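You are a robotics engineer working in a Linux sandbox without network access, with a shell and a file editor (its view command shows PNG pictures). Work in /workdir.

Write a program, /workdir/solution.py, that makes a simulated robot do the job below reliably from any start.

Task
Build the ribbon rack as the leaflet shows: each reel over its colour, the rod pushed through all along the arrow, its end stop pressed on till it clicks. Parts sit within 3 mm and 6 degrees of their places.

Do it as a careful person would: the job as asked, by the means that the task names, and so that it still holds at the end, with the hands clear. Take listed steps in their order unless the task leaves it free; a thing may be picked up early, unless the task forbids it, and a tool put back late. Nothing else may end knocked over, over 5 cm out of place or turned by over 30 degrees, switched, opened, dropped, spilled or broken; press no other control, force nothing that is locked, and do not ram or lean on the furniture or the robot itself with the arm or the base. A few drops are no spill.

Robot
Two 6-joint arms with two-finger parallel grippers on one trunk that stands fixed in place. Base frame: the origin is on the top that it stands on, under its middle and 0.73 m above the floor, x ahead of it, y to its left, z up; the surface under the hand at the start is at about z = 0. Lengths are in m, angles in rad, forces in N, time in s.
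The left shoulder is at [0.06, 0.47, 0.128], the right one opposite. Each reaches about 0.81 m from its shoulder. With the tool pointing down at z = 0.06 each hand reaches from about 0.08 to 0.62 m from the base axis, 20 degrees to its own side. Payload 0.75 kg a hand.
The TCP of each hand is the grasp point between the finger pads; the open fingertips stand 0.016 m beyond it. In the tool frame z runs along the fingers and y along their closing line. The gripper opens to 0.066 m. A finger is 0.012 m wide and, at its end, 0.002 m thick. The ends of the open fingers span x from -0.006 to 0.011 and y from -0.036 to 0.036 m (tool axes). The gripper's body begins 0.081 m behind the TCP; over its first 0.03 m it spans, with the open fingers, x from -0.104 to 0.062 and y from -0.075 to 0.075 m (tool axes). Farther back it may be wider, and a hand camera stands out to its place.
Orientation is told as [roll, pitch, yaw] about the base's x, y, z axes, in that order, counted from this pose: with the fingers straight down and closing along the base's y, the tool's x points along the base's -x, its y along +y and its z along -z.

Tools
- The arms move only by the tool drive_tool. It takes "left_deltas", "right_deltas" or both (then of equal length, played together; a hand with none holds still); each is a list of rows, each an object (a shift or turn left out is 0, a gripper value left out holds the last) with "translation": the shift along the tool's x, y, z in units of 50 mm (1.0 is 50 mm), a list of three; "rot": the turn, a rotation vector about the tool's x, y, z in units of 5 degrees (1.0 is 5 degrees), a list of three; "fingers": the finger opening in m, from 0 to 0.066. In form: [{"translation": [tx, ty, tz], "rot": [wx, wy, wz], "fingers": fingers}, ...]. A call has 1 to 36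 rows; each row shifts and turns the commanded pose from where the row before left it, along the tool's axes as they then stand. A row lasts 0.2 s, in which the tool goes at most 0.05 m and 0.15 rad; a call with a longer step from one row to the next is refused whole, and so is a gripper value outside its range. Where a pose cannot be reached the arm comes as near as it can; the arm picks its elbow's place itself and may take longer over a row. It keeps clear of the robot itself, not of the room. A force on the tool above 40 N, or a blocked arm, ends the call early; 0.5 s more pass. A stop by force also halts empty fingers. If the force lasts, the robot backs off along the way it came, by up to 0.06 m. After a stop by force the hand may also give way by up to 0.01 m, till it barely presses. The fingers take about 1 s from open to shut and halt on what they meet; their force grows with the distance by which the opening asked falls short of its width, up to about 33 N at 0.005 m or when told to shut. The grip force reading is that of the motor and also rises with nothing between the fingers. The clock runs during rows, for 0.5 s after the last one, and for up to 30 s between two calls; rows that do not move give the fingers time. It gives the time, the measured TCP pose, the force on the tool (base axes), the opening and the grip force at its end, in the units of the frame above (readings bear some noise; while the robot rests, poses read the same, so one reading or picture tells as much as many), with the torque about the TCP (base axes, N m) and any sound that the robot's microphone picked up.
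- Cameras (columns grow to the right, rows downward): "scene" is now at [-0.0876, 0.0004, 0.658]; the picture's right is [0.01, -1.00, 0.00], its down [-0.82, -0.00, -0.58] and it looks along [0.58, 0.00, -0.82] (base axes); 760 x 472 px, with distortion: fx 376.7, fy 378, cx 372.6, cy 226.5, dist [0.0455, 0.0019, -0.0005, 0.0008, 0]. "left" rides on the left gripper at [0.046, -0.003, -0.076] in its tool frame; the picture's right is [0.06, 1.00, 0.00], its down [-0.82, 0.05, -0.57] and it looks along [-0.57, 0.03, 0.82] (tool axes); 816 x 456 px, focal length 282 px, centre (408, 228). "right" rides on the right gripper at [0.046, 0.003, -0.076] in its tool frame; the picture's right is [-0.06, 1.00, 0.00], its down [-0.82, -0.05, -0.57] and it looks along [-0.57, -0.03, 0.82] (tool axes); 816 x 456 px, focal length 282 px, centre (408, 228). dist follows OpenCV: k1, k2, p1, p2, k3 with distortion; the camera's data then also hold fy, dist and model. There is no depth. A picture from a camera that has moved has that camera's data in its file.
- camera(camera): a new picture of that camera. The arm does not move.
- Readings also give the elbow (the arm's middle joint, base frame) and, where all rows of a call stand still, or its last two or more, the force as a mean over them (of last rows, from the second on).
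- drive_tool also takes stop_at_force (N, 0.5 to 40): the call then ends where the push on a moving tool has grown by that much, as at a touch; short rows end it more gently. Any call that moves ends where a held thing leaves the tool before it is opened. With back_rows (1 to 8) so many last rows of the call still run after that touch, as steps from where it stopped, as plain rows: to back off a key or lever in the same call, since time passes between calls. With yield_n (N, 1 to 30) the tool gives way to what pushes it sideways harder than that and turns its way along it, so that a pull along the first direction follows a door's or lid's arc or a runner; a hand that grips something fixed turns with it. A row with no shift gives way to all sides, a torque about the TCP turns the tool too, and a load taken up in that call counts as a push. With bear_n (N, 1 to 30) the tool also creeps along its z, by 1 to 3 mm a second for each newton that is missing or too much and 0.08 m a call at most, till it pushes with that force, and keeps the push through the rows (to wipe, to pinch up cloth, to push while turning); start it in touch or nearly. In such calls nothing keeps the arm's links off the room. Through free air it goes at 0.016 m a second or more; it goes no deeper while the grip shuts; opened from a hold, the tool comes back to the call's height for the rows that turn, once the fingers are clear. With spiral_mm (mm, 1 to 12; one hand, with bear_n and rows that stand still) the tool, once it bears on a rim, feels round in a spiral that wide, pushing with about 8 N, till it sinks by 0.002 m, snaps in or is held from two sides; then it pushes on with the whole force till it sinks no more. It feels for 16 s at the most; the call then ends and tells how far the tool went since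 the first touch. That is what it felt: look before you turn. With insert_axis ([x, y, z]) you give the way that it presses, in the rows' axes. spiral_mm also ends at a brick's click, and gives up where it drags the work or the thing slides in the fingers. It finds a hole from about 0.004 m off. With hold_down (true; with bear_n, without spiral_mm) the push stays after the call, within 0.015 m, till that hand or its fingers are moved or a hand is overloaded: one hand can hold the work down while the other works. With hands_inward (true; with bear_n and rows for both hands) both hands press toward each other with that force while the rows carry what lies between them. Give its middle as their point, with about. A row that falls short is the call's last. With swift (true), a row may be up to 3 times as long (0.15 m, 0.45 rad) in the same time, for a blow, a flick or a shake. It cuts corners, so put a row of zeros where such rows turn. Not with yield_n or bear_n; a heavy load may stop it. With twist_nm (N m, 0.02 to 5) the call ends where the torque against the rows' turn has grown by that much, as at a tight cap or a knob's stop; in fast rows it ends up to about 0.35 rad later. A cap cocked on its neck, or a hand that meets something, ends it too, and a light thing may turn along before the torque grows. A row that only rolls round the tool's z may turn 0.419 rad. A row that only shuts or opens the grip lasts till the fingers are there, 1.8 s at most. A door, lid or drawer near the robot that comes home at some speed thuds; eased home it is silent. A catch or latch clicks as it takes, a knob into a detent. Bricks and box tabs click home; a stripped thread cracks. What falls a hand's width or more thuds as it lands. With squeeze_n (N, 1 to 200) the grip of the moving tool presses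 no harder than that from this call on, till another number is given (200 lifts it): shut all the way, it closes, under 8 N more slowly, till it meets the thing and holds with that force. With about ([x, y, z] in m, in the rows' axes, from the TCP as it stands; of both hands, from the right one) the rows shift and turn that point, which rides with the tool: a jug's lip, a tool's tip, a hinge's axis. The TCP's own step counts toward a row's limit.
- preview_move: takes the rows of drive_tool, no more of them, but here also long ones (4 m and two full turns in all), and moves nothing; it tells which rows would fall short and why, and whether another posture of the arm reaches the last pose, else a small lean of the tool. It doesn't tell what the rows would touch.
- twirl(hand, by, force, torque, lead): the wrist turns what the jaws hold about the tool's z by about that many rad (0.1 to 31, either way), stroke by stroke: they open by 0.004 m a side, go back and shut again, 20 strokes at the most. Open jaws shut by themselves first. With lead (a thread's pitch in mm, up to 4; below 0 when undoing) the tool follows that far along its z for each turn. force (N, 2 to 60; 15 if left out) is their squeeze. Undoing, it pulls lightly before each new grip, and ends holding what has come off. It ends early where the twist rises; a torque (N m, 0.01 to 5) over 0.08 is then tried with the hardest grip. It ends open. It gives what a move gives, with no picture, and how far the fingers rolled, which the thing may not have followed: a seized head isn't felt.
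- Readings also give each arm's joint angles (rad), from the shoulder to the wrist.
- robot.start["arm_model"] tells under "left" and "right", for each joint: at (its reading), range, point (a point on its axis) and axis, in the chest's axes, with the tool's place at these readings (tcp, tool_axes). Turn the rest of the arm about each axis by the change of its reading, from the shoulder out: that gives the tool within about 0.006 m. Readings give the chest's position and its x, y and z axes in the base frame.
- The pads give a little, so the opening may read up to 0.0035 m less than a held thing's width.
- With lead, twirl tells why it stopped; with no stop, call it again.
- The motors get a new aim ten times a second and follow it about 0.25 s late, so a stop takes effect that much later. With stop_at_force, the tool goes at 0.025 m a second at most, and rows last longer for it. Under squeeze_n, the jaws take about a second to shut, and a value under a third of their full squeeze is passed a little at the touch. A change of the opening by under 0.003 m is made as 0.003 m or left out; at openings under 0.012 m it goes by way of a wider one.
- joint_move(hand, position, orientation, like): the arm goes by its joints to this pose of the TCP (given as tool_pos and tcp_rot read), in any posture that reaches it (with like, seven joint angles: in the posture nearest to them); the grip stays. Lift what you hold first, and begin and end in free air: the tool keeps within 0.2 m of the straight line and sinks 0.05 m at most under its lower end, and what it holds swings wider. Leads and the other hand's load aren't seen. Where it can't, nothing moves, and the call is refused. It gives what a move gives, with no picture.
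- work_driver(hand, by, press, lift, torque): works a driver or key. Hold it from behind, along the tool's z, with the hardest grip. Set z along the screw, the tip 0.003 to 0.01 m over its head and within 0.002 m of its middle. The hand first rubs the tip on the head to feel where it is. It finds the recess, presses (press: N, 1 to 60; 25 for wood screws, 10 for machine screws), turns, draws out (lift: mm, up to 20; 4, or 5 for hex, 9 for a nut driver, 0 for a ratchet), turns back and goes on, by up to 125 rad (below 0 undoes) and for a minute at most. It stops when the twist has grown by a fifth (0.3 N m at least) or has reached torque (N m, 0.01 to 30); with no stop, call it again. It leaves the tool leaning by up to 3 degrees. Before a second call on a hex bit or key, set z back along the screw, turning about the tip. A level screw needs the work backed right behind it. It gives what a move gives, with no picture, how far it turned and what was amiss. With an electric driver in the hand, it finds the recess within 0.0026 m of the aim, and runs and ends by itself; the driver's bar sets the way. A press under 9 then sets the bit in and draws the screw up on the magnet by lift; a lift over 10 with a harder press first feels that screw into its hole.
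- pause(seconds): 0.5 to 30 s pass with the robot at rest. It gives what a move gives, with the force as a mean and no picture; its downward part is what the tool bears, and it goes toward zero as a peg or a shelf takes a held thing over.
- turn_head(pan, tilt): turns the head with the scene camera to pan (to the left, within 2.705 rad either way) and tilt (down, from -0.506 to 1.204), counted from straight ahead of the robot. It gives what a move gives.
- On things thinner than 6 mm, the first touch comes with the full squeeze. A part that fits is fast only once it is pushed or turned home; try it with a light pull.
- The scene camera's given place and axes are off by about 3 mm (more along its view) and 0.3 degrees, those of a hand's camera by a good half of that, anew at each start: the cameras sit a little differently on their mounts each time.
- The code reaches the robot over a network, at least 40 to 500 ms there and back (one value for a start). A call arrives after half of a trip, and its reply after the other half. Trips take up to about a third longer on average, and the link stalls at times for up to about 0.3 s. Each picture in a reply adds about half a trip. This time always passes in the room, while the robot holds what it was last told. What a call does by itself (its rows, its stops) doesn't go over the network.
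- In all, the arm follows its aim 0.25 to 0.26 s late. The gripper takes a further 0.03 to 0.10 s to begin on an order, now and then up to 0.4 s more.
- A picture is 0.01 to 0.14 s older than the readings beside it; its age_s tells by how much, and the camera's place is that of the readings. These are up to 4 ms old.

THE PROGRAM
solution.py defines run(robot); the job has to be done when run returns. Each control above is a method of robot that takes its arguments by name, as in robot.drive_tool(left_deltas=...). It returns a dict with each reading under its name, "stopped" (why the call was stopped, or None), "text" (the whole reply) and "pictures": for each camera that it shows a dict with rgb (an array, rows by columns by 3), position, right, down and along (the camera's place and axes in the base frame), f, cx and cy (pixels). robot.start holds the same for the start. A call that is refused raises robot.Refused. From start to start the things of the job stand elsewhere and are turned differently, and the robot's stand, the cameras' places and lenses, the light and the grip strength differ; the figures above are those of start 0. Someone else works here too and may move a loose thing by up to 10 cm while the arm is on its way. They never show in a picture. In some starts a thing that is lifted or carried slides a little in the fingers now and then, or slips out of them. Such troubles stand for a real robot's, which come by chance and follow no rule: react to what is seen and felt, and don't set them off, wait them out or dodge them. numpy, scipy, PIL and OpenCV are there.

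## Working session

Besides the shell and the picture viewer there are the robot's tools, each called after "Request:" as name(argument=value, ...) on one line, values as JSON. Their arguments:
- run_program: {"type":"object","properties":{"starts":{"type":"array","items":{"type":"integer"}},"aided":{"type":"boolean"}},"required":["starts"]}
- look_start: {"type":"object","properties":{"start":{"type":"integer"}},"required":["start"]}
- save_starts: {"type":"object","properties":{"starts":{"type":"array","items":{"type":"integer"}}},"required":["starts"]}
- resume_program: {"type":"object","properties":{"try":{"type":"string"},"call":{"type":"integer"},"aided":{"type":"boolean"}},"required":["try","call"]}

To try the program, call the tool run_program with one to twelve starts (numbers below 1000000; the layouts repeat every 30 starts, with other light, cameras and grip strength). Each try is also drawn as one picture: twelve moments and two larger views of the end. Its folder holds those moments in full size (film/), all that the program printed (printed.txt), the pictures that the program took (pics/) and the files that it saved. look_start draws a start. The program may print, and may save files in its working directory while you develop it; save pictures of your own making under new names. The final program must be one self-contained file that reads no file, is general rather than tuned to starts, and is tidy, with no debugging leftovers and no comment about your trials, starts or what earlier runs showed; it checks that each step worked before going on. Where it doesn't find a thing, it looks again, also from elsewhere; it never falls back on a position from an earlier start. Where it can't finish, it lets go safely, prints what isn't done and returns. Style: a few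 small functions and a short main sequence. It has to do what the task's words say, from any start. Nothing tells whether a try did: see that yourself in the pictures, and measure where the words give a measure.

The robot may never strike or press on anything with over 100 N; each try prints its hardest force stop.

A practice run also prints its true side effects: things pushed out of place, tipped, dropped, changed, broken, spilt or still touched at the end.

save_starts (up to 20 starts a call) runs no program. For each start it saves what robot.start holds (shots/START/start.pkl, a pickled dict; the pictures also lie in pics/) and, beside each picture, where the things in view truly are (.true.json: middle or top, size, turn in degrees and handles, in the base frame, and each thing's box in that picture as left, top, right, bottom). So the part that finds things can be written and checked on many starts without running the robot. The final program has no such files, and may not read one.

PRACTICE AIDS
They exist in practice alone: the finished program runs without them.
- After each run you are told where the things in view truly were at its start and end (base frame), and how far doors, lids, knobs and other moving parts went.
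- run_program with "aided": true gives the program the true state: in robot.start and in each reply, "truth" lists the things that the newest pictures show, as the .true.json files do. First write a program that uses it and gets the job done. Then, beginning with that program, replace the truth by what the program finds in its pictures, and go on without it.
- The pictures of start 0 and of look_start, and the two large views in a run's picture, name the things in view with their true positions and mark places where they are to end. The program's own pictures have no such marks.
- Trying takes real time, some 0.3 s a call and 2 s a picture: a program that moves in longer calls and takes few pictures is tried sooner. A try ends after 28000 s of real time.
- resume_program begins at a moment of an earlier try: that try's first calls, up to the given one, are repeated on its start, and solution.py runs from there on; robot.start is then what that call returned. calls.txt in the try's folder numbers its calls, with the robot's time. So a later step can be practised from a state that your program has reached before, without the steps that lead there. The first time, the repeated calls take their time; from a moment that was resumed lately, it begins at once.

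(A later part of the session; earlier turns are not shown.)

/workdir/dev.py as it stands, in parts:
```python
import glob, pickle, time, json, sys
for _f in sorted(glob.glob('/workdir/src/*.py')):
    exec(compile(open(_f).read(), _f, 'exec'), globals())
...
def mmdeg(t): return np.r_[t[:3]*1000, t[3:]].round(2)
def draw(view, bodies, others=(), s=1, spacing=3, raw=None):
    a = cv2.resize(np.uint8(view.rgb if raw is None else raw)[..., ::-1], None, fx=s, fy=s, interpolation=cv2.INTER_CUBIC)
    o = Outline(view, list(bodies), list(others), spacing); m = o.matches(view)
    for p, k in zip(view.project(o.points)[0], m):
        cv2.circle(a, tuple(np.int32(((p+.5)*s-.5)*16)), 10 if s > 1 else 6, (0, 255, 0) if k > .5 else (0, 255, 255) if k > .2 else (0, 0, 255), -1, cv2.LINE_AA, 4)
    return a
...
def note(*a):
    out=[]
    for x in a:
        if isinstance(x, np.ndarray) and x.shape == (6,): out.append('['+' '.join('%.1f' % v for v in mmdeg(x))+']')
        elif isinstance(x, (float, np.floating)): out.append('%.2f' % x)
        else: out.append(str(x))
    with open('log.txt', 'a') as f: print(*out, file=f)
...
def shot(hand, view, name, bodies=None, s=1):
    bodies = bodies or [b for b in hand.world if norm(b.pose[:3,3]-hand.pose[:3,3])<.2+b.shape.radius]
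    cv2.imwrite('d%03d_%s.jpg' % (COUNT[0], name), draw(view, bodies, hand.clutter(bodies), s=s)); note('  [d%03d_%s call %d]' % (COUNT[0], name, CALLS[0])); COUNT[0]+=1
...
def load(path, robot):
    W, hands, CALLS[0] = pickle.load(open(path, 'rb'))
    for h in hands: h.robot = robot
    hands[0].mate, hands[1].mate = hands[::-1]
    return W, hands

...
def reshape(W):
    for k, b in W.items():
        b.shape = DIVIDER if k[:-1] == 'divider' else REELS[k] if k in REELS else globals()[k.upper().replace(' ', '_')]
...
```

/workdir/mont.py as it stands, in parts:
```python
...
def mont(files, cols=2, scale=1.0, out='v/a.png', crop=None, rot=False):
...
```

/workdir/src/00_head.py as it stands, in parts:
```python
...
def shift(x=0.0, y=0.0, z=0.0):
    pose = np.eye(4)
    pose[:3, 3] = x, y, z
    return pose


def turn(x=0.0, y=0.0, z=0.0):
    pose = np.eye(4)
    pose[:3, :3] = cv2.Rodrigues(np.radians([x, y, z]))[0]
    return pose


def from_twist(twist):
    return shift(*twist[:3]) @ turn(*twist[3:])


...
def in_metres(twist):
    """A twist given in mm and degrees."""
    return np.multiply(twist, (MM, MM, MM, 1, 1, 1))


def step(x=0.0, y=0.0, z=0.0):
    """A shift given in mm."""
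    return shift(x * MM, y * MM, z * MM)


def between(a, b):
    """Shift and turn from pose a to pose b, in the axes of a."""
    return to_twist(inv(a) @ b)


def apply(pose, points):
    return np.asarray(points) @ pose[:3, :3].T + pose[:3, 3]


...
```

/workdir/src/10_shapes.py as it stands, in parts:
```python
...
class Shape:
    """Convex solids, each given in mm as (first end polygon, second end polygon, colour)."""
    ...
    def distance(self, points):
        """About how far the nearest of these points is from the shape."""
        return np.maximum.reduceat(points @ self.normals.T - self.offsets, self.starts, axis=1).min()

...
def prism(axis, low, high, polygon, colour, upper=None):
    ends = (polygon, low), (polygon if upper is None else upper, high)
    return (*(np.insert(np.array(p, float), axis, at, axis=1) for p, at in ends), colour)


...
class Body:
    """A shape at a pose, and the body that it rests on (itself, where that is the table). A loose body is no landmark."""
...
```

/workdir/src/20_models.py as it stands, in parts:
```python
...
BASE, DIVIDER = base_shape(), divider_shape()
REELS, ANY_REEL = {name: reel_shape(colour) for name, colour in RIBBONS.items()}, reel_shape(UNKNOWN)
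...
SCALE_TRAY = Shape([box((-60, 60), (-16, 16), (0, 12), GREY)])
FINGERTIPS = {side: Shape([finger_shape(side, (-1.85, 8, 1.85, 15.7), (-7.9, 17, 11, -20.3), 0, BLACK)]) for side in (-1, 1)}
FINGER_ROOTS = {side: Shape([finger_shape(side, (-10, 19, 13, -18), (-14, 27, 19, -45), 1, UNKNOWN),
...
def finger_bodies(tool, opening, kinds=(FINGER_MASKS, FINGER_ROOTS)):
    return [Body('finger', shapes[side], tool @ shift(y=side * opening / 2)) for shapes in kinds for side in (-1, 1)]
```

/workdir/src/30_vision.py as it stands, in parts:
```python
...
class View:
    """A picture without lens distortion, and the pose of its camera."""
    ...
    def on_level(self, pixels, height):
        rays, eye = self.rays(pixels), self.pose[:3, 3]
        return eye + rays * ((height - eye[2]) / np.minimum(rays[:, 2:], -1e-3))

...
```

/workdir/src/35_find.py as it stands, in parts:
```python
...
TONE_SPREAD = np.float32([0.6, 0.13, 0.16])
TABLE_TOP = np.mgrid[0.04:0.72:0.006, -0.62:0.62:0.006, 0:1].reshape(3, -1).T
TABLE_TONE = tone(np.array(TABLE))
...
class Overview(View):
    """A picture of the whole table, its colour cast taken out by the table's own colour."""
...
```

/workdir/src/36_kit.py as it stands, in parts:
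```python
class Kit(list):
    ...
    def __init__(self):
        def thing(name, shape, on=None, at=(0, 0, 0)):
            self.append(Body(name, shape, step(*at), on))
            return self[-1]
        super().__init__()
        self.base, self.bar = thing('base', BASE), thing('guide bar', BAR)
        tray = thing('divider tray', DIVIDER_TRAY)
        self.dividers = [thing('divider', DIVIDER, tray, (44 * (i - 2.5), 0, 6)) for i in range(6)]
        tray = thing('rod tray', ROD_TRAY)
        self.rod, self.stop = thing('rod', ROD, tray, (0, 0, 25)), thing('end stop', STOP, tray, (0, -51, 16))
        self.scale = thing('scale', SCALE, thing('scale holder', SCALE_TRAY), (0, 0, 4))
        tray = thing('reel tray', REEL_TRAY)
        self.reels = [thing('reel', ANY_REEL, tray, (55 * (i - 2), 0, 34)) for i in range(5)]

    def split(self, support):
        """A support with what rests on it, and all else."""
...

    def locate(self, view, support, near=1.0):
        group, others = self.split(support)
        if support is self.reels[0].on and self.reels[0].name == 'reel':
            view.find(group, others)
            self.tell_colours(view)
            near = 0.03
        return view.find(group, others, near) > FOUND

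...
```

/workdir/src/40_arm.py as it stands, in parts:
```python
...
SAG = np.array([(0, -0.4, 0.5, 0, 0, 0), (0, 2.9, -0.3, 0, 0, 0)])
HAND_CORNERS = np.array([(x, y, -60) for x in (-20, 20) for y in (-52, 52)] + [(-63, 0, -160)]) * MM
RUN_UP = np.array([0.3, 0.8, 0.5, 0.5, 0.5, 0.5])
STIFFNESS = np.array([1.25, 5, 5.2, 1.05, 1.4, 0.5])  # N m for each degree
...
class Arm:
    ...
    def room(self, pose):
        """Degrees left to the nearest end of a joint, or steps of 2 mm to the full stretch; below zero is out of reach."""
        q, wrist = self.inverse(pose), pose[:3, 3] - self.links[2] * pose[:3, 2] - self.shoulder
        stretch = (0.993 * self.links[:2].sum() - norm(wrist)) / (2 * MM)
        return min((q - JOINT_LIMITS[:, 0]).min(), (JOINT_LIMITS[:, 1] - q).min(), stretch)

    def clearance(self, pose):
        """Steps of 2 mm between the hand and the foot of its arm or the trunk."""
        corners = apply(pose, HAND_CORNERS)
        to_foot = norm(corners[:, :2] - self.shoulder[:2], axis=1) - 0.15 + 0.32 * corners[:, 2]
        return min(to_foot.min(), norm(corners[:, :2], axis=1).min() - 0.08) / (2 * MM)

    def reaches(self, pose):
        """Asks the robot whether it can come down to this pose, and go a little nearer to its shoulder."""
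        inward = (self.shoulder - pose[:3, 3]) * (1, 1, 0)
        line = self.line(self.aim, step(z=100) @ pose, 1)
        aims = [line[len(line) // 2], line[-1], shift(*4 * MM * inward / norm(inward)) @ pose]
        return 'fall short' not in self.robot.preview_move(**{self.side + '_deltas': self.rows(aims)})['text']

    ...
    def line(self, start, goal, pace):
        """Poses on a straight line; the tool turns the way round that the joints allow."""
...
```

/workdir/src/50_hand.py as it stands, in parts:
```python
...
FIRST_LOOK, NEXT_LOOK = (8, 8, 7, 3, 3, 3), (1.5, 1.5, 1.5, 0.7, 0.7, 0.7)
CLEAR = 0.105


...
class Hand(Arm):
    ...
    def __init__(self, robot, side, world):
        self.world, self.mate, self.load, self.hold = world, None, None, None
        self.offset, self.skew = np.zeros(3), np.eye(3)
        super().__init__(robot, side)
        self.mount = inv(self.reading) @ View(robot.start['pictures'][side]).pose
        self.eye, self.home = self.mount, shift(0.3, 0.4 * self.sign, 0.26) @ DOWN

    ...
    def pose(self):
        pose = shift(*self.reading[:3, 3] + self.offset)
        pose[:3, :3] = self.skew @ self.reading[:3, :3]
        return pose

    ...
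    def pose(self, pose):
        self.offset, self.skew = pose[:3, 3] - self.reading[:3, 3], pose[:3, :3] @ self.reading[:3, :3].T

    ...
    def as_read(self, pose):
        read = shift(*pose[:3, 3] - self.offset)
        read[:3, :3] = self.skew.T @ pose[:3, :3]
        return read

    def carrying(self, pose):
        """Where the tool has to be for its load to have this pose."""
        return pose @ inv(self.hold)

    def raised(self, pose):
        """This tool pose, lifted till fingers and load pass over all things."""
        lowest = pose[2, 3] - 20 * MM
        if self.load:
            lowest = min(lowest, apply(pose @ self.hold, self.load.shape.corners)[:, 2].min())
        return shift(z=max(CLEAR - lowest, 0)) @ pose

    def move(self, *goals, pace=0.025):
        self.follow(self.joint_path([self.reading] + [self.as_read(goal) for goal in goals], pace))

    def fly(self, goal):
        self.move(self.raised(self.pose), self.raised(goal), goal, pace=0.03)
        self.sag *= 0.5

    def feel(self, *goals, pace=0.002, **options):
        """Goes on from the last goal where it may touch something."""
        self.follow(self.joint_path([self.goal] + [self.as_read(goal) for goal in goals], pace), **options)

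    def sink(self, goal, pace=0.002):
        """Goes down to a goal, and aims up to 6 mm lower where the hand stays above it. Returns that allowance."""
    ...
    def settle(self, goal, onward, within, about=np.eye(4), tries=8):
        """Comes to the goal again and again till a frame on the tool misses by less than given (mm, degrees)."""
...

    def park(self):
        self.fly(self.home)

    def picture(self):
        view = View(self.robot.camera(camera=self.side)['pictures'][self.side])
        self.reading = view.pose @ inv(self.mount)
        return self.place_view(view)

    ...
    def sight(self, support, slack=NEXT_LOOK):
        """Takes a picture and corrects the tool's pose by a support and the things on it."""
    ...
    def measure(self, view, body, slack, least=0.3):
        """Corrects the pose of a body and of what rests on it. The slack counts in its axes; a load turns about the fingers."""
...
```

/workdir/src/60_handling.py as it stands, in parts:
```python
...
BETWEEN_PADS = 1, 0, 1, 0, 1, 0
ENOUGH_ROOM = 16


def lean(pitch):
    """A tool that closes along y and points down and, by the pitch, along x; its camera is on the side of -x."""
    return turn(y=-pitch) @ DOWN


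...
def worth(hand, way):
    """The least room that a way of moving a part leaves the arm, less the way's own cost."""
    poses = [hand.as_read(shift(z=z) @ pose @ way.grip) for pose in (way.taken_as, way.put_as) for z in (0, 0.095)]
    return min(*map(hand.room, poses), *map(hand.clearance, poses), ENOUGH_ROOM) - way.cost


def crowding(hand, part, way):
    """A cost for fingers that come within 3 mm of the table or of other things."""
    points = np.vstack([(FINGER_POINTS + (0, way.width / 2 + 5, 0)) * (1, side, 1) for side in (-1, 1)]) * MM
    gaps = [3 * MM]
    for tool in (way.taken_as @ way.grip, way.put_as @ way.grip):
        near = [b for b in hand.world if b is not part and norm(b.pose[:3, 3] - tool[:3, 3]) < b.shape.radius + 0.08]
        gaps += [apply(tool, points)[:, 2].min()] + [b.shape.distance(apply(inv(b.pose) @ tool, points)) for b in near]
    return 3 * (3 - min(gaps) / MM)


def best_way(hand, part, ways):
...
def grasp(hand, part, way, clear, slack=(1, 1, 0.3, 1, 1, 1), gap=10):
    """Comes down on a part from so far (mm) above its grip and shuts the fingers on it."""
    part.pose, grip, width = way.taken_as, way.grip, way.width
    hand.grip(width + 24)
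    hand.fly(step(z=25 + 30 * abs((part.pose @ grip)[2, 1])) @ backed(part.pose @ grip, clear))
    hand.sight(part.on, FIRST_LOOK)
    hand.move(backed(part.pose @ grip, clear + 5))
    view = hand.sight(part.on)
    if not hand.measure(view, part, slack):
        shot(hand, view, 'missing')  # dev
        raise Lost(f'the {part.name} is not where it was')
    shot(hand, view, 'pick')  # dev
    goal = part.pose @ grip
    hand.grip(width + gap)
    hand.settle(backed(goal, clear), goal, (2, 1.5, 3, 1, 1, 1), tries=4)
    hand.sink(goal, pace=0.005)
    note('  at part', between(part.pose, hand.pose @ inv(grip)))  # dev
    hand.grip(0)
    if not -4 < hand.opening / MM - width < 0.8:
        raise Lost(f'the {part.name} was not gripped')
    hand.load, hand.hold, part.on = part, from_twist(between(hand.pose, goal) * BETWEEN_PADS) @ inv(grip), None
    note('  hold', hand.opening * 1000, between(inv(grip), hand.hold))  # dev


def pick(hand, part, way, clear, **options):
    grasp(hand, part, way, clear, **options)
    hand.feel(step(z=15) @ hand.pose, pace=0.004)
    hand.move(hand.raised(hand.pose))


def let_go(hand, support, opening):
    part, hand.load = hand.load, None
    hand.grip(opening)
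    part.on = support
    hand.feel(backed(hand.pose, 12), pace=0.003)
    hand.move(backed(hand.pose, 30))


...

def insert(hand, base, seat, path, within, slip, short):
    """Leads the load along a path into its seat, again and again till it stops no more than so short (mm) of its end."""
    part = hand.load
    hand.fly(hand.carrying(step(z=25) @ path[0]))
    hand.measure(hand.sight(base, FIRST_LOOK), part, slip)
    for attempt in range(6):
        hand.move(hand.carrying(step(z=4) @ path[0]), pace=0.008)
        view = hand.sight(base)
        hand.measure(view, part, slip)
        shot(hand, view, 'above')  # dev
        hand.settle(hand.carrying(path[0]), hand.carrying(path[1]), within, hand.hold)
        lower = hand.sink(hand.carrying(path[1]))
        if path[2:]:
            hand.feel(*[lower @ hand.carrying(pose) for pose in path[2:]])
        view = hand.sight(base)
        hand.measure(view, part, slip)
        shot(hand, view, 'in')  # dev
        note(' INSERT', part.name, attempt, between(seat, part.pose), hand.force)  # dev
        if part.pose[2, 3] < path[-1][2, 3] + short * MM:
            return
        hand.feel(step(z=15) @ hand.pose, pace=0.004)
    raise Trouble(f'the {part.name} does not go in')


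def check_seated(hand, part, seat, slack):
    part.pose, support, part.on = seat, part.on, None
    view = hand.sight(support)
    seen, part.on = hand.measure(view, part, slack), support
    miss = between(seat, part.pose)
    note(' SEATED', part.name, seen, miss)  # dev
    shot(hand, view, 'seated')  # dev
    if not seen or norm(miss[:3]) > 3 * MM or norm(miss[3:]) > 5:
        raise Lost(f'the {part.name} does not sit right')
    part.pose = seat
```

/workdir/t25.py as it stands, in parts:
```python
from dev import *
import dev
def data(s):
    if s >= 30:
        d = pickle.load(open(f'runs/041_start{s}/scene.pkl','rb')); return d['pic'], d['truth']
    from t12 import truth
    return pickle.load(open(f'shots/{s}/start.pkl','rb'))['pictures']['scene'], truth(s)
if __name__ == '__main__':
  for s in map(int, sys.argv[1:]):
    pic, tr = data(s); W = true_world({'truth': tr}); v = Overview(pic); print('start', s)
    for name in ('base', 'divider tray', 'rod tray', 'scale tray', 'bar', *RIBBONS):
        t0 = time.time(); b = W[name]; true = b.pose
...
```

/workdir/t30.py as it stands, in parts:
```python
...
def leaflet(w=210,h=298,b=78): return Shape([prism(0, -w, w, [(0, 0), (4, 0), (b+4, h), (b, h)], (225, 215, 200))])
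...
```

View /workdir/v/a.png

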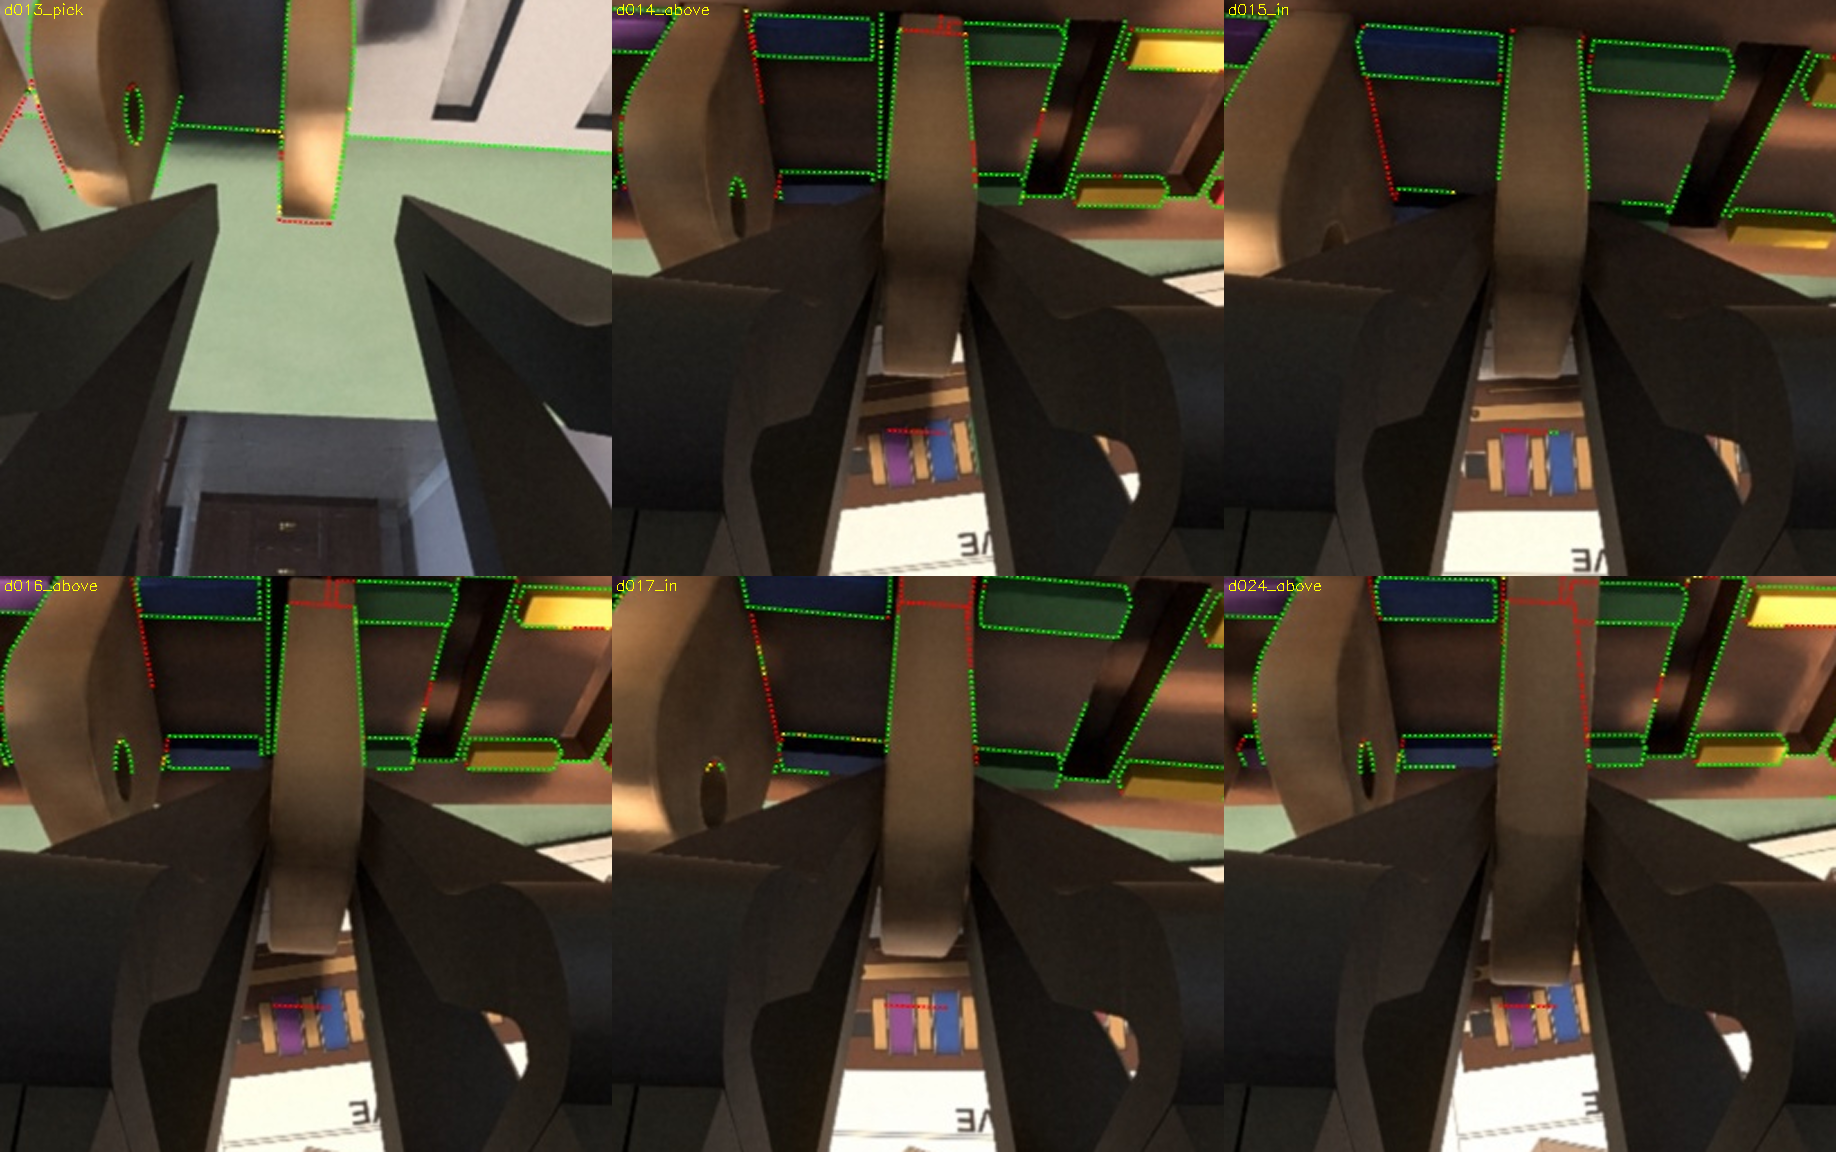

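```bash
cd /workdir; python3 - <<'E'
import re
def sub(f,a,b):
    s=open(f).read(); assert s.count(a)==1,(f,a,s.count(a)); open(f,'w').write(s.replace(a,b))
sub('src/20_models.py',"FINGERTIPS = {","LEAFLET = Shape([prism(0, -210, 210, [(0, 0), (4, 0), (141, 269), (137, 269)], (225, 215, 200))])\nFINGERTIPS = {")
sub('src/36_kit.py',"""        self.reels = [thing('reel', ANY_REEL, tray, (55 * (i - 2), 0, 34)) for i in range(5)]
""","""        self.reels = [thing('reel', ANY_REEL, tray, (55 * (i - 2), 0, 34)) for i in range(5)]
        self.leaflet = thing('leaflet', LEAFLET, at=(2000, 0, 0))
""")
sub('src/36_kit.py',"""        if support is self.reels[0].on and""","""        if support is self.leaflet:
            support.pose = shift(self.base.pose[0, 3] + 0.13, self.base.pose[1, 3]) @ turn(z=-90)
            return fit(view, group, others, support.pose, in_metres((90, 35, 0.01, 0.01, 0.01, 8)))[0] > 0.2
        if support is self.reels[0].on and""")
E
cat > t31.py <<'E'
from dev import *
import dev, glob as G
dev.note=lambda *a: None
def views(run, side):
    out=[]
    for f in sorted(G.glob(f'runs/{run}/pics/*_{side}.png')):
        j=json.load(open(f[:-4]+'.json')); j['rgb']=cv2.imread(f)[...,::-1]; v=View(j); v.file=f; out.append(v)
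    return out
def scene(run):
    f=sorted(G.glob(f'runs/{run}/pics/*_scene.png'))[1]; j=json.load(open(f[:-4]+'.json')); j['rgb']=cv2.imread(f)[...,::-1]; return Overview(j)
def placed(run, state, side):
    K,hands,_=pickle.load(open(f'runs/{run}/{state}.state','rb')); h=[x for x in hands if x.side==side][0]
    if not hasattr(K,'leaflet'):
        K.leaflet=Body('leaflet',LEAFLET,np.eye(4)); K.append(K.leaflet); K.locate(scene(run),K.leaflet)
    S=[s for s in pickle.load(open(f'runs/{run}/sights.pkl','rb')) if s[0]==side]; out=[]
    for v in views(run, side):
        r=v.pose@inv(h.mount)
        m=[s for s in S if norm(s[2][:3,3]-r[:3,3])<1e-6]
        if m: v.tool=m[0][3]; v.pose=v.tool@h.eye; v.support=m[0][1]; v.load=m[0][4]; out.append(v)
    return K,h,out
if __name__=='__main__':
  for run in sys.argv[1:]:
    K,h,V=placed(run,'dividers','left'); ims=[]
    for v in V:
        if v.load!='divider' or v.support!='base': continue
        rel=inv(K.base.pose)@v.tool
        p=np.degrees(np.arctan2(rel[1,2]*np.sign(-rel[1,0]),-rel[2,2]))
        if abs(rel[0,1])<.9: continue
        best=None
        for pitch in range(-30,41,10):
          if abs(pitch-p)<11:
            b=Body('d',DIVIDER,v.tool@inv(step(z=36)@turn(z=90)@lean(pitch)))
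            if 'nom' not in dir() or True: best=max(best or (-1,),( -abs(pitch-20)*.01+1,pitch))
        pitch=best[1]; nominal=v.tool@inv(step(z=36)@turn(z=90)@lean(pitch))
        others=[K.base,K.leaflet]+finger_bodies(v.tool,.0108); pivot=nominal@step(z=36); res=[]
        for slack in ((1,.5,.2,1,.5,.5),(.5,4,5,4,.3,.3)):
            b=Body('d',DIVIDER,nominal); t0=time.time()
            share,count,tw=fit(v,[b],others,pivot,in_metres(slack),wide=max(slack)>2); res.append('%.2f %3d %s'%(share,count,' '.join('%5.1f'%x for x in mmdeg(tw))))
        print(v.file[-12:],pitch,' | '.join(res),'%.1fs'%(time.time()-t0))
        ims.append(draw(v,[b],others)[40:340,330:490])
    mont(ims[:36],12,1)
E
python3 t31.py 042_start60
```

```text
026_left.png 20 0.75  80  -0.1  -0.4   0.0  -0.5  -0.0  -0.0 | 0.87  82  -0.1  -2.0   0.5   2.7  -0.0  -0.0 0.2s
028_left.png 20 0.77  80  -0.1  -0.4  -0.0  -0.5  -0.1  -0.0 | 0.90  81  -0.1  -1.9   0.3   2.5  -0.1  -0.0 0.2s
037_left.png 20 0.48  57  -0.1  -0.2  -0.0  -0.2  -0.0   0.0 | 0.65  61  -0.1  -1.6   5.0  -0.1  -0.1  -0.0 0.2s
101_left.png 30 0.37  92  -0.3  -0.5  -0.0  -0.4   0.2   0.0 | 0.81  97  -0.1  -2.0   2.4  -5.8   0.0  -0.0 0.2s
103_left.png 30 0.41  89  -0.1  -0.1  -0.0  -0.2  -0.5   0.0 | 0.72  95  -0.1  -2.2   0.1  -0.2  -0.1   0.0 0.2s
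108_left.png 30 0.36  56  -0.4  -0.1  -0.0  -0.1   0.1  -0.0 | 0.48  59  -0.2  -1.4  -0.1  -0.3   0.0  -0.0 0.2s
133_left.png 20 0.53  80  -0.1  -0.1   0.0   0.1   0.2   0.0 | 0.76  85  -0.1  -1.5  -3.9   1.3   0.1  -0.0 0.3s
136_left.png 20 0.59  80  -0.0  -0.1   0.0   0.1   0.1   0.0 | 0.65  87  -0.1  -1.9  -0.6  -1.5   0.1  -0.0 0.3s
142_left.png 20 0.68  65  -0.2  -0.3   0.0  -0.2   0.2  -0.0 | 0.74  68  -0.2  -0.8   1.6  -1.1   0.1  -0.0 0.2s
146_left.png 20 0.67  81  -0.1  -0.6  -0.0  -0.4   0.2   0.0 | 0.73  85  -0.1  -1.1  -2.3  -0.4   0.2  -0.0 0.2s
151_left.png 20 0.35  80  -0.0   0.0  -0.0  -0.1  -0.2  -0.0 | 0.53  76  -0.1  -2.4  -4.6  -3.2  -0.1  -0.0 0.2s
155_left.png 20 0.44  80  -0.1  -0.1  -0.0  -0.1  -0.4  -0.0 | 0.86 101  -0.1  -2.0  -5.7 -10.8   0.1  -0.0 0.1s
161_left.png 20 0.43  67  -0.0  -0.0  -0.0  -0.1  -0.2  -0.0 | 0.49  72  -0.1  -1.4  -0.7  -1.6  -0.1  -0.0 0.1s
165_left.png 20 0.44  80  -0.0  -0.1  -0.0  -0.1  -0.5   0.0 | 0.62 102  -0.2  -5.0  -4.9  -5.3  -0.2  -0.0 0.1s
170_left.png 20 0.43  67  -0.0  -0.1  -0.0  -0.1  -0.4   0.0 | 0.49  75  -0.1  -2.5  -0.0  -1.9  -0.1  -0.0 0.1s
173_left.png 20 0.39  80   0.0  -0.1  -0.0  -0.1  -0.6   0.0 | 0.56 105  -0.1  -5.8  -4.2  -5.9  -0.3  -0.0 0.2s
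179_left.png 20 0.39  64   0.1   0.1   0.0   0.0  -0.3   0.0 | 0.47  74  -0.0  -2.2  13.2  -0.1  -0.1   0.0 0.2s
182_left.png 20 0.33  80   0.2  -0.0  -0.0  -0.1  -0.3   0.0 | 0.61 101  -0.1  -6.1  -1.3  -4.5  -0.1  -0.0 0.2s
190_left.png 20 0.34  62   0.4   0.0   0.0  -0.0  -0.2   0.0 | 0.36  79   0.1  -6.2   3.0  -1.2  -0.1   0.0 0.2s
```

View /workdir/v/a.png

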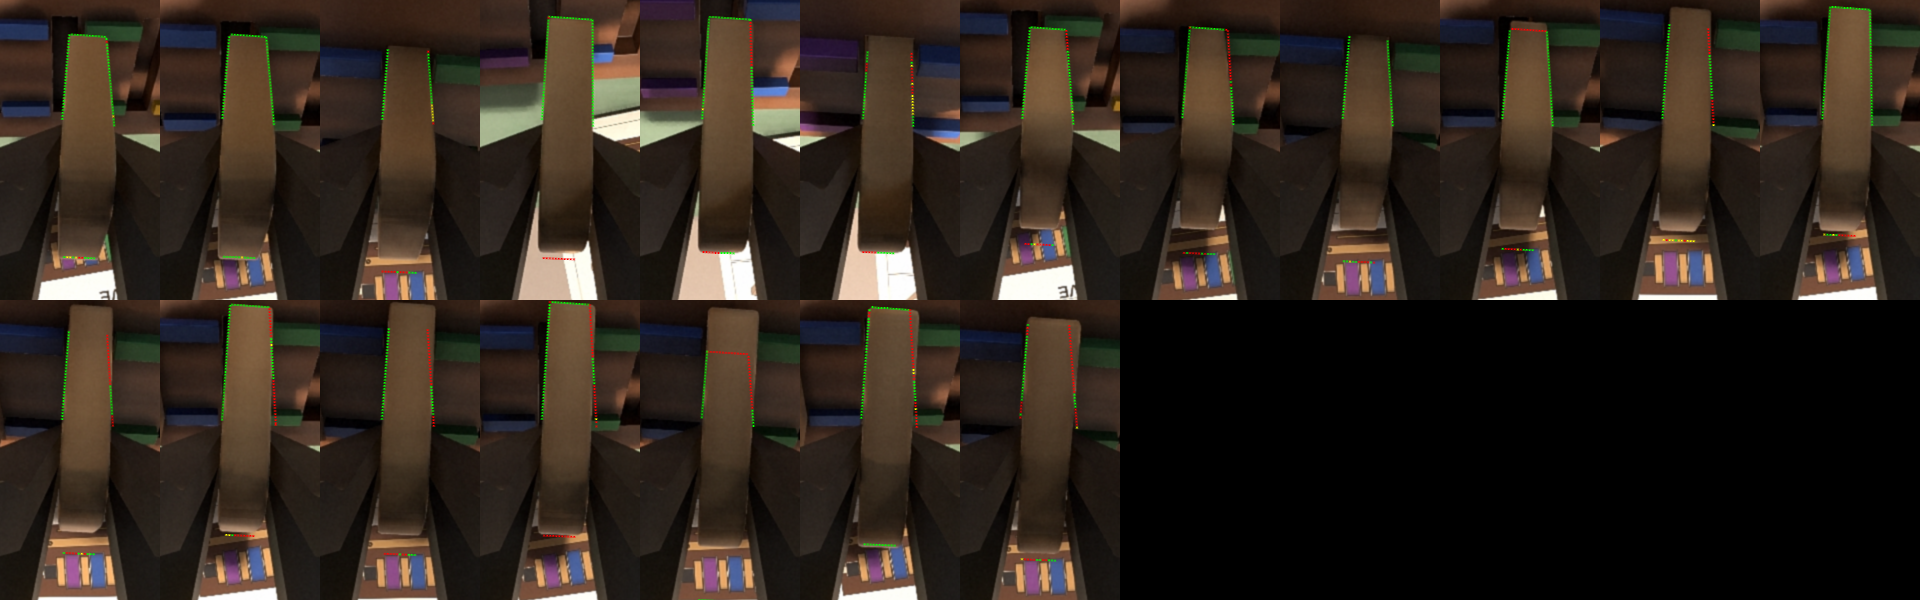

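```bash
cd /workdir; for s in 60 61 62 63; do echo $s $(grep INSERT runs/042_start$s/log.txt | awk '{printf "%s%s(%s) ", substr($2,1,1),$3,$6}'); done; python3 - <<'E'
from t25 import *
for s in range(30,40):
    v=Overview(data(s)[0]); t=v.table
    print(s,[round(t[abs(t[:,0]-x)<.01,1].min(),2) for x in (.2,.3,.4,.5,.6)], t[:,0].max().round(2))
v=Overview(data(30)[0]); print(v.on_level(np.array([[548,187],[640,300],[600,245]]),0))
v=Overview(data(34)[0]); print(v.on_level(np.array([[600,112],[660,200],[740,300]]),0))
E
grep -h "SEATED" runs/042_start6[123]/log.txt | awk '{print substr($2,1,3),$4,$5,$6,$7,$8,$9}' | column -c 200
```

```text
60 d0(2.7) d0(1.1) d0(4.2) d0(9.7) d1(12.8) d2(12.1) d3(11.7) d4(9.4) d5(7.5)
61 d0(0.6) d0(1.3) d0(3.1) d0(0.9) d0(4.0) d0(3.6) d0(2.4) d0(2.6) d0(-0.1) p0(3.0) p0(3.4) b0(5.7) b0(8.4) g0(4.8) g0(3.6) y0(3.1) r0(3.0)
62 d0(3.6) d0(2.8) d0(3.4) d0(2.1) d0(4.1) d0(0.8) d0(3.2) d0(2.4) p0(3.8) p0(4.0) b0(3.0) g0(4.4) y0(4.2) r0(4.2)
63 d0(2.9) d0(1.5) d0(4.8) d0(1.4) d0(3.7) d0(7.8) d1(5.0) d0(12.2) d1(4.9) d0(2.5) p0(5.8) p0(3.2) b0(4.4) g0(4.8) y0(4.2) r0(3.2)
30 [np.float64(-0.58), np.float64(-0.59), np.float64(-0.6), np.float64(-0.6), np.float64(-0.6)] 0.68
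31 [np.float64(-0.62), np.float64(-0.62), np.float64(-0.62), np.float64(-0.62), np.float64(-0.62)] 0.72
32 [np.float64(-0.58), np.float64(-0.59), np.float64(-0.6), np.float64(-0.6), np.float64(-0.6)] 0.71
33 [np.float64(-0.62), np.float64(-0.62), np.float64(-0.62), np.float64(-0.62), np.float64(-0.62)] 0.72
34 [np.float64(-0.62), np.float64(-0.62), np.float64(-0.62), np.float64(-0.62), np.float64(-0.62)] 0.72
35 [np.float64(-0.6), np.float64(-0.6), np.float64(-0.6), np.float64(-0.6), np.float64(-0.6)] 0.72
36 [np.float64(-0.62), np.float64(-0.62), np.float64(-0.62), np.float64(-0.62), np.float64(-0.62)] 0.69
37 [np.float64(-0.62), np.float64(-0.62), np.float64(-0.62), np.float64(-0.62), np.float64(-0.62)] 0.72
38 [np.float64(-0.62), np.float64(-0.62), np.float64(-0.62), np.float64(-0.62), np.float64(-0.62)] 0.72
39 [np.float64(-0.62), np.float64(-0.62), np.float64(-0.62), np.float64(-0.62), np.float64(-0.62)] 0.72
[[ 0.696 -0.582  0.   ]
 [ 0.274 -0.655  0.   ]
 [ 0.446 -0.639  0.   ]]
[[ 0.614 -0.669  0.   ]
 [ 0.337 -0.67   0.   ]
 [ 0.109 -0.691  0.   ]]bash: column: command not found
```

```bash
cd /workdir; cp -r src src_ctx5; cat > ed.py <<'E'
def sub(f,a,b):
    f='/workdir/src/'+f+'.py'; s=open(f).read(); assert s.count(a)==1,(f,a,s.count(a)); open(f,'w').write(s.replace(a,b))
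def cut(f,a,b,new):
    f='/workdir/src/'+f+'.py'; s=open(f).read(); i=s.index(a); j=s.index(b,i) if b else len(s); open(f,'w').write(s[:i]+new+s[j:])
E
python3 - <<'E'
from ed import *
cut('40_arm',"    def clearance(self, pose):","    def reaches",'''    def clearance(self, points):
        """Steps of 2 mm between these points and the foot of the arm or the trunk."""
        to_foot = norm(points[:, :2] - self.shoulder[:2], axis=1) - 0.15 + 0.32 * points[:, 2]
        return min(to_foot.min(), norm(points[:, :2], axis=1).min() - 0.08) / (2 * MM)

''')
sub('40_arm',"HAND_CORNERS = np.array([(x, y, -60) for x in (-20, 20) for y in (-52, 52)] + [(-63, 0, -160)]) * MM\n","")
sub('50_hand',"CLEAR = 0.105\n",'''CLEAR, ENOUGH_ROOM = 0.105, 16
HAND_CORNERS = np.array([(x, y, -60) for x in (-20, 20) for y in (-52, 52)] + [(-63, 0, -160)]) * MM
HAND_BULK = np.array([(x, y * side, z) for side in (-1, 1) for x, y, z in (
    (0, 20, 15), (-22, 75, -81), (22, 75, -81), (62, 20, -81), (-104, 20, -81), (-104, 20, -130), (-30, 30, -200), (30, 30, -200))]) * MM
''')
sub('50_hand',"self.world, self.mate, self.load, self.hold = world, None, None, None","self.world, self.mate, self.load, self.hold, self.way = world, None, None, None, None")
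cut('50_hand',"    def fly(self, goal):","    def feel",'''    def margin(self, pose):
        """The least room that a pose leaves the joints, the hand and its load, as far as it matters."""
        read, points = self.as_read(pose), apply(pose, HAND_BULK)
        rooms = [ENOUGH_ROOM, self.room(read), self.clearance(apply(read, HAND_CORNERS))]
        if self.load:
            load = apply(pose, np.linspace(0, apply(self.hold, self.load.shape.corners[::5]), 8).reshape(-1, 3))
            rooms, points = rooms + [self.clearance(load)], np.vstack([points, load])
        return min(*rooms, self.world.free_space(points) / (2 * MM))

    def fly(self, goal):
        """Goes over all things to the goal. Where the straight way is tight, it turns at a roomier place."""
        first, last = self.raised(self.pose), self.raised(goal)
        height, enough, flights = max(first[2, 3], last[2, 3]), min(self.margin(first), self.margin(last), 12) - 2, []
        spots = [first[:3, 3], last[:3, 3]] + [(x, y * self.sign, height) for y in (0.25, 0.12, 0.38) for x in (0.3, 0.38, 0.22)]
        for stops in [[]] + [[shift(*spot - end[:3, 3]) @ end for end in (first, last)] for spot in spots]:
            stops = [first, *stops, last]
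            flight = [self.raised(pose) for a, b in zip(stops, stops[1:]) for pose in self.line(a, b, 0.029)]
            flights.append((min(map(self.margin, flight)), flight))
            if flights[-1][0] > enough:
                break
        if len(flights) > 1: note('  FLY', self.side, enough, *[float(f[0]) for f in flights])  # dev
        self.move(first, *max(flights, key=lambda entry: entry[0])[1], goal, pace=0.03)
        self.sag *= 0.5

''')
cut('50_hand',"    def park(self):","    def picture",'''    def park(self):
        self.fly(shift(*self.home[:3, 3] - self.pose[:3, 3]) @ self.pose if self.load else self.home)

''')
sub('36_kit',"at=(2000, 0, 0))\n","at=(2000, 0, 0))\n        self.sides = -1.0, 1.0\n")
sub('36_kit',"    def locate(",'''    def free_space(self, points):
        """How far these points keep from the leaflet and from the table's sides, where there may be walls."""
        to_leaflet = self.leaflet.shape.distance(apply(inv(self.leaflet.pose), points))
        return min(to_leaflet, points[:, 1].min() - self.sides[0], self.sides[1] - points[:, 1].max())

    def locate(''')
sub('36_kit',"        if support is self.leaflet:\n","        if support is self.leaflet:\n            self.sides = view.table[:, 1].min(), view.table[:, 1].max()\n")
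sub('35_find',"-0.62:0.62:0.006","-0.66:0.66:0.006")
sub('60_handling',"ENOUGH_ROOM = 16\n","")
cut('60_handling',"    poses = [hand.as_read(shift(z=z)","\n\ndef crowding","""    return min(hand.margin(shift(z=z) @ pose @ way.grip) for pose in (way.taken_as, way.put_as) for z in (0, 0.095)) - way.cost
""")
sub('60_handling',"hand.load, hand.hold, part.on = part, from_twist(between(hand.pose, goal) * BETWEEN_PADS) @ inv(grip), None","hand.load, hand.way, part.on = part, way, None\n    hand.hold = from_twist(between(hand.pose, goal) * BETWEEN_PADS) @ inv(grip)")
cut('60_handling',"def pick(","def let_go",'''def pick(hand, part, ways, clear, **options):
    """Takes a part in the best of these ways, unless the hand has it already, and returns that way."""
    if hand.load is not part:
        grasp(hand, part, best_way(hand, part, ways), clear, **options)
        hand.feel(step(z=15) @ hand.pose, pace=0.004)
        hand.move(hand.raised(hand.pose))
    return hand.way


''')
cut('60_handling',"def insert(","def check_seated",'''def insert(hand, base, path, within, slip, short, tries=3):
    """Leads the load along a path into its seat. Tells whether it got to within so much (mm) of the path's end."""
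    part = hand.load
    hand.fly(hand.carrying(step(z=25) @ path[0]))
    hand.measure(hand.sight(base, FIRST_LOOK), part, slip)
    for attempt in range(tries):
        hand.move(hand.carrying(step(z=4) @ path[0]), pace=0.008)
        view = hand.sight(base)
        hand.measure(view, part, np.multiply(slip, 1 + attempt))
        shot(hand, view, 'above')  # dev
        hand.settle(hand.carrying(path[0]), hand.carrying(path[1]), within, hand.hold)
        lower = hand.sink(hand.carrying(path[1]))
        if path[2:]:
            hand.feel(*[lower @ hand.carrying(pose) for pose in path[2:]])
        view = hand.sight(base)
        hand.measure(view, part, slip)
        shot(hand, view, 'in')  # dev
        note(' INSERT', part.name, attempt, between(path[-1], part.pose), hand.force)  # dev
        if part.pose[2, 3] < path[-1][2, 3] + short * MM:
            return True
        hand.feel(step(z=15) @ hand.pose, pace=0.004)
    return False


''')
E
sed -n 1,200p src/50_hand.py | grep -n "def \|^[A-Z]"; grep -h " hold" runs/04[0-2]*/log.txt runs/039*/log.txt | awk '{print $2}' | sort -n | uniq -c | tr '\n' ' '; grep -h PUSH runs/03[4-7]*/log.txt | awk '{print $2, $9}' | tr '\n' ';' | head -c 1500
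```

```text
5:FIRST_LOOK, NEXT_LOOK = (8, 8, 7, 3, 3, 3), (1.5, 1.5, 1.5, 0.7, 0.7, 0.7)
6:CLEAR, ENOUGH_ROOM = 0.105, 16
7:HAND_CORNERS = np.array([(x, y, -60) for x in (-20, 20) for y in (-52, 52)] + [(-63, 0, -160)]) * MM
8:HAND_BULK = np.array([(x, y * side, z) for side in (-1, 1) for x, y, z in (
19:    def __init__(self, robot, side, world):
27:    def pose(self):
33:    def pose(self, pose):
36:    def take(self, reply):
41:    def as_read(self, pose):
46:    def carrying(self, pose):
50:    def raised(self, pose):
57:    def move(self, *goals, pace=0.025):
60:    def margin(self, pose):
69:    def fly(self, goal):
84:    def feel(self, *goals, pace=0.002, **options):
88:    def sink(self, goal, pace=0.002):
99:    def settle(self, goal, onward, within, about=np.eye(4), tries=8):
108:    def park(self):
111:    def picture(self):
116:    def place_view(self, view):
122:    def clutter(self, bodies):
128:    def calibrate(self):
137:    def sight(self, support, slack=NEXT_LOOK):
150:    def measure(self, view, body, slack, least=0.3):
      4 scale      10 10.80      16 10.90       3 11.00       1 20.40       1 20.80       1 21.10       2 23.10       7 23.20      11 23.40 grep: runs/039*/log.txt: No such file or directory
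grep: runs/03[4-7]*/log.txt: No such file or directory
```

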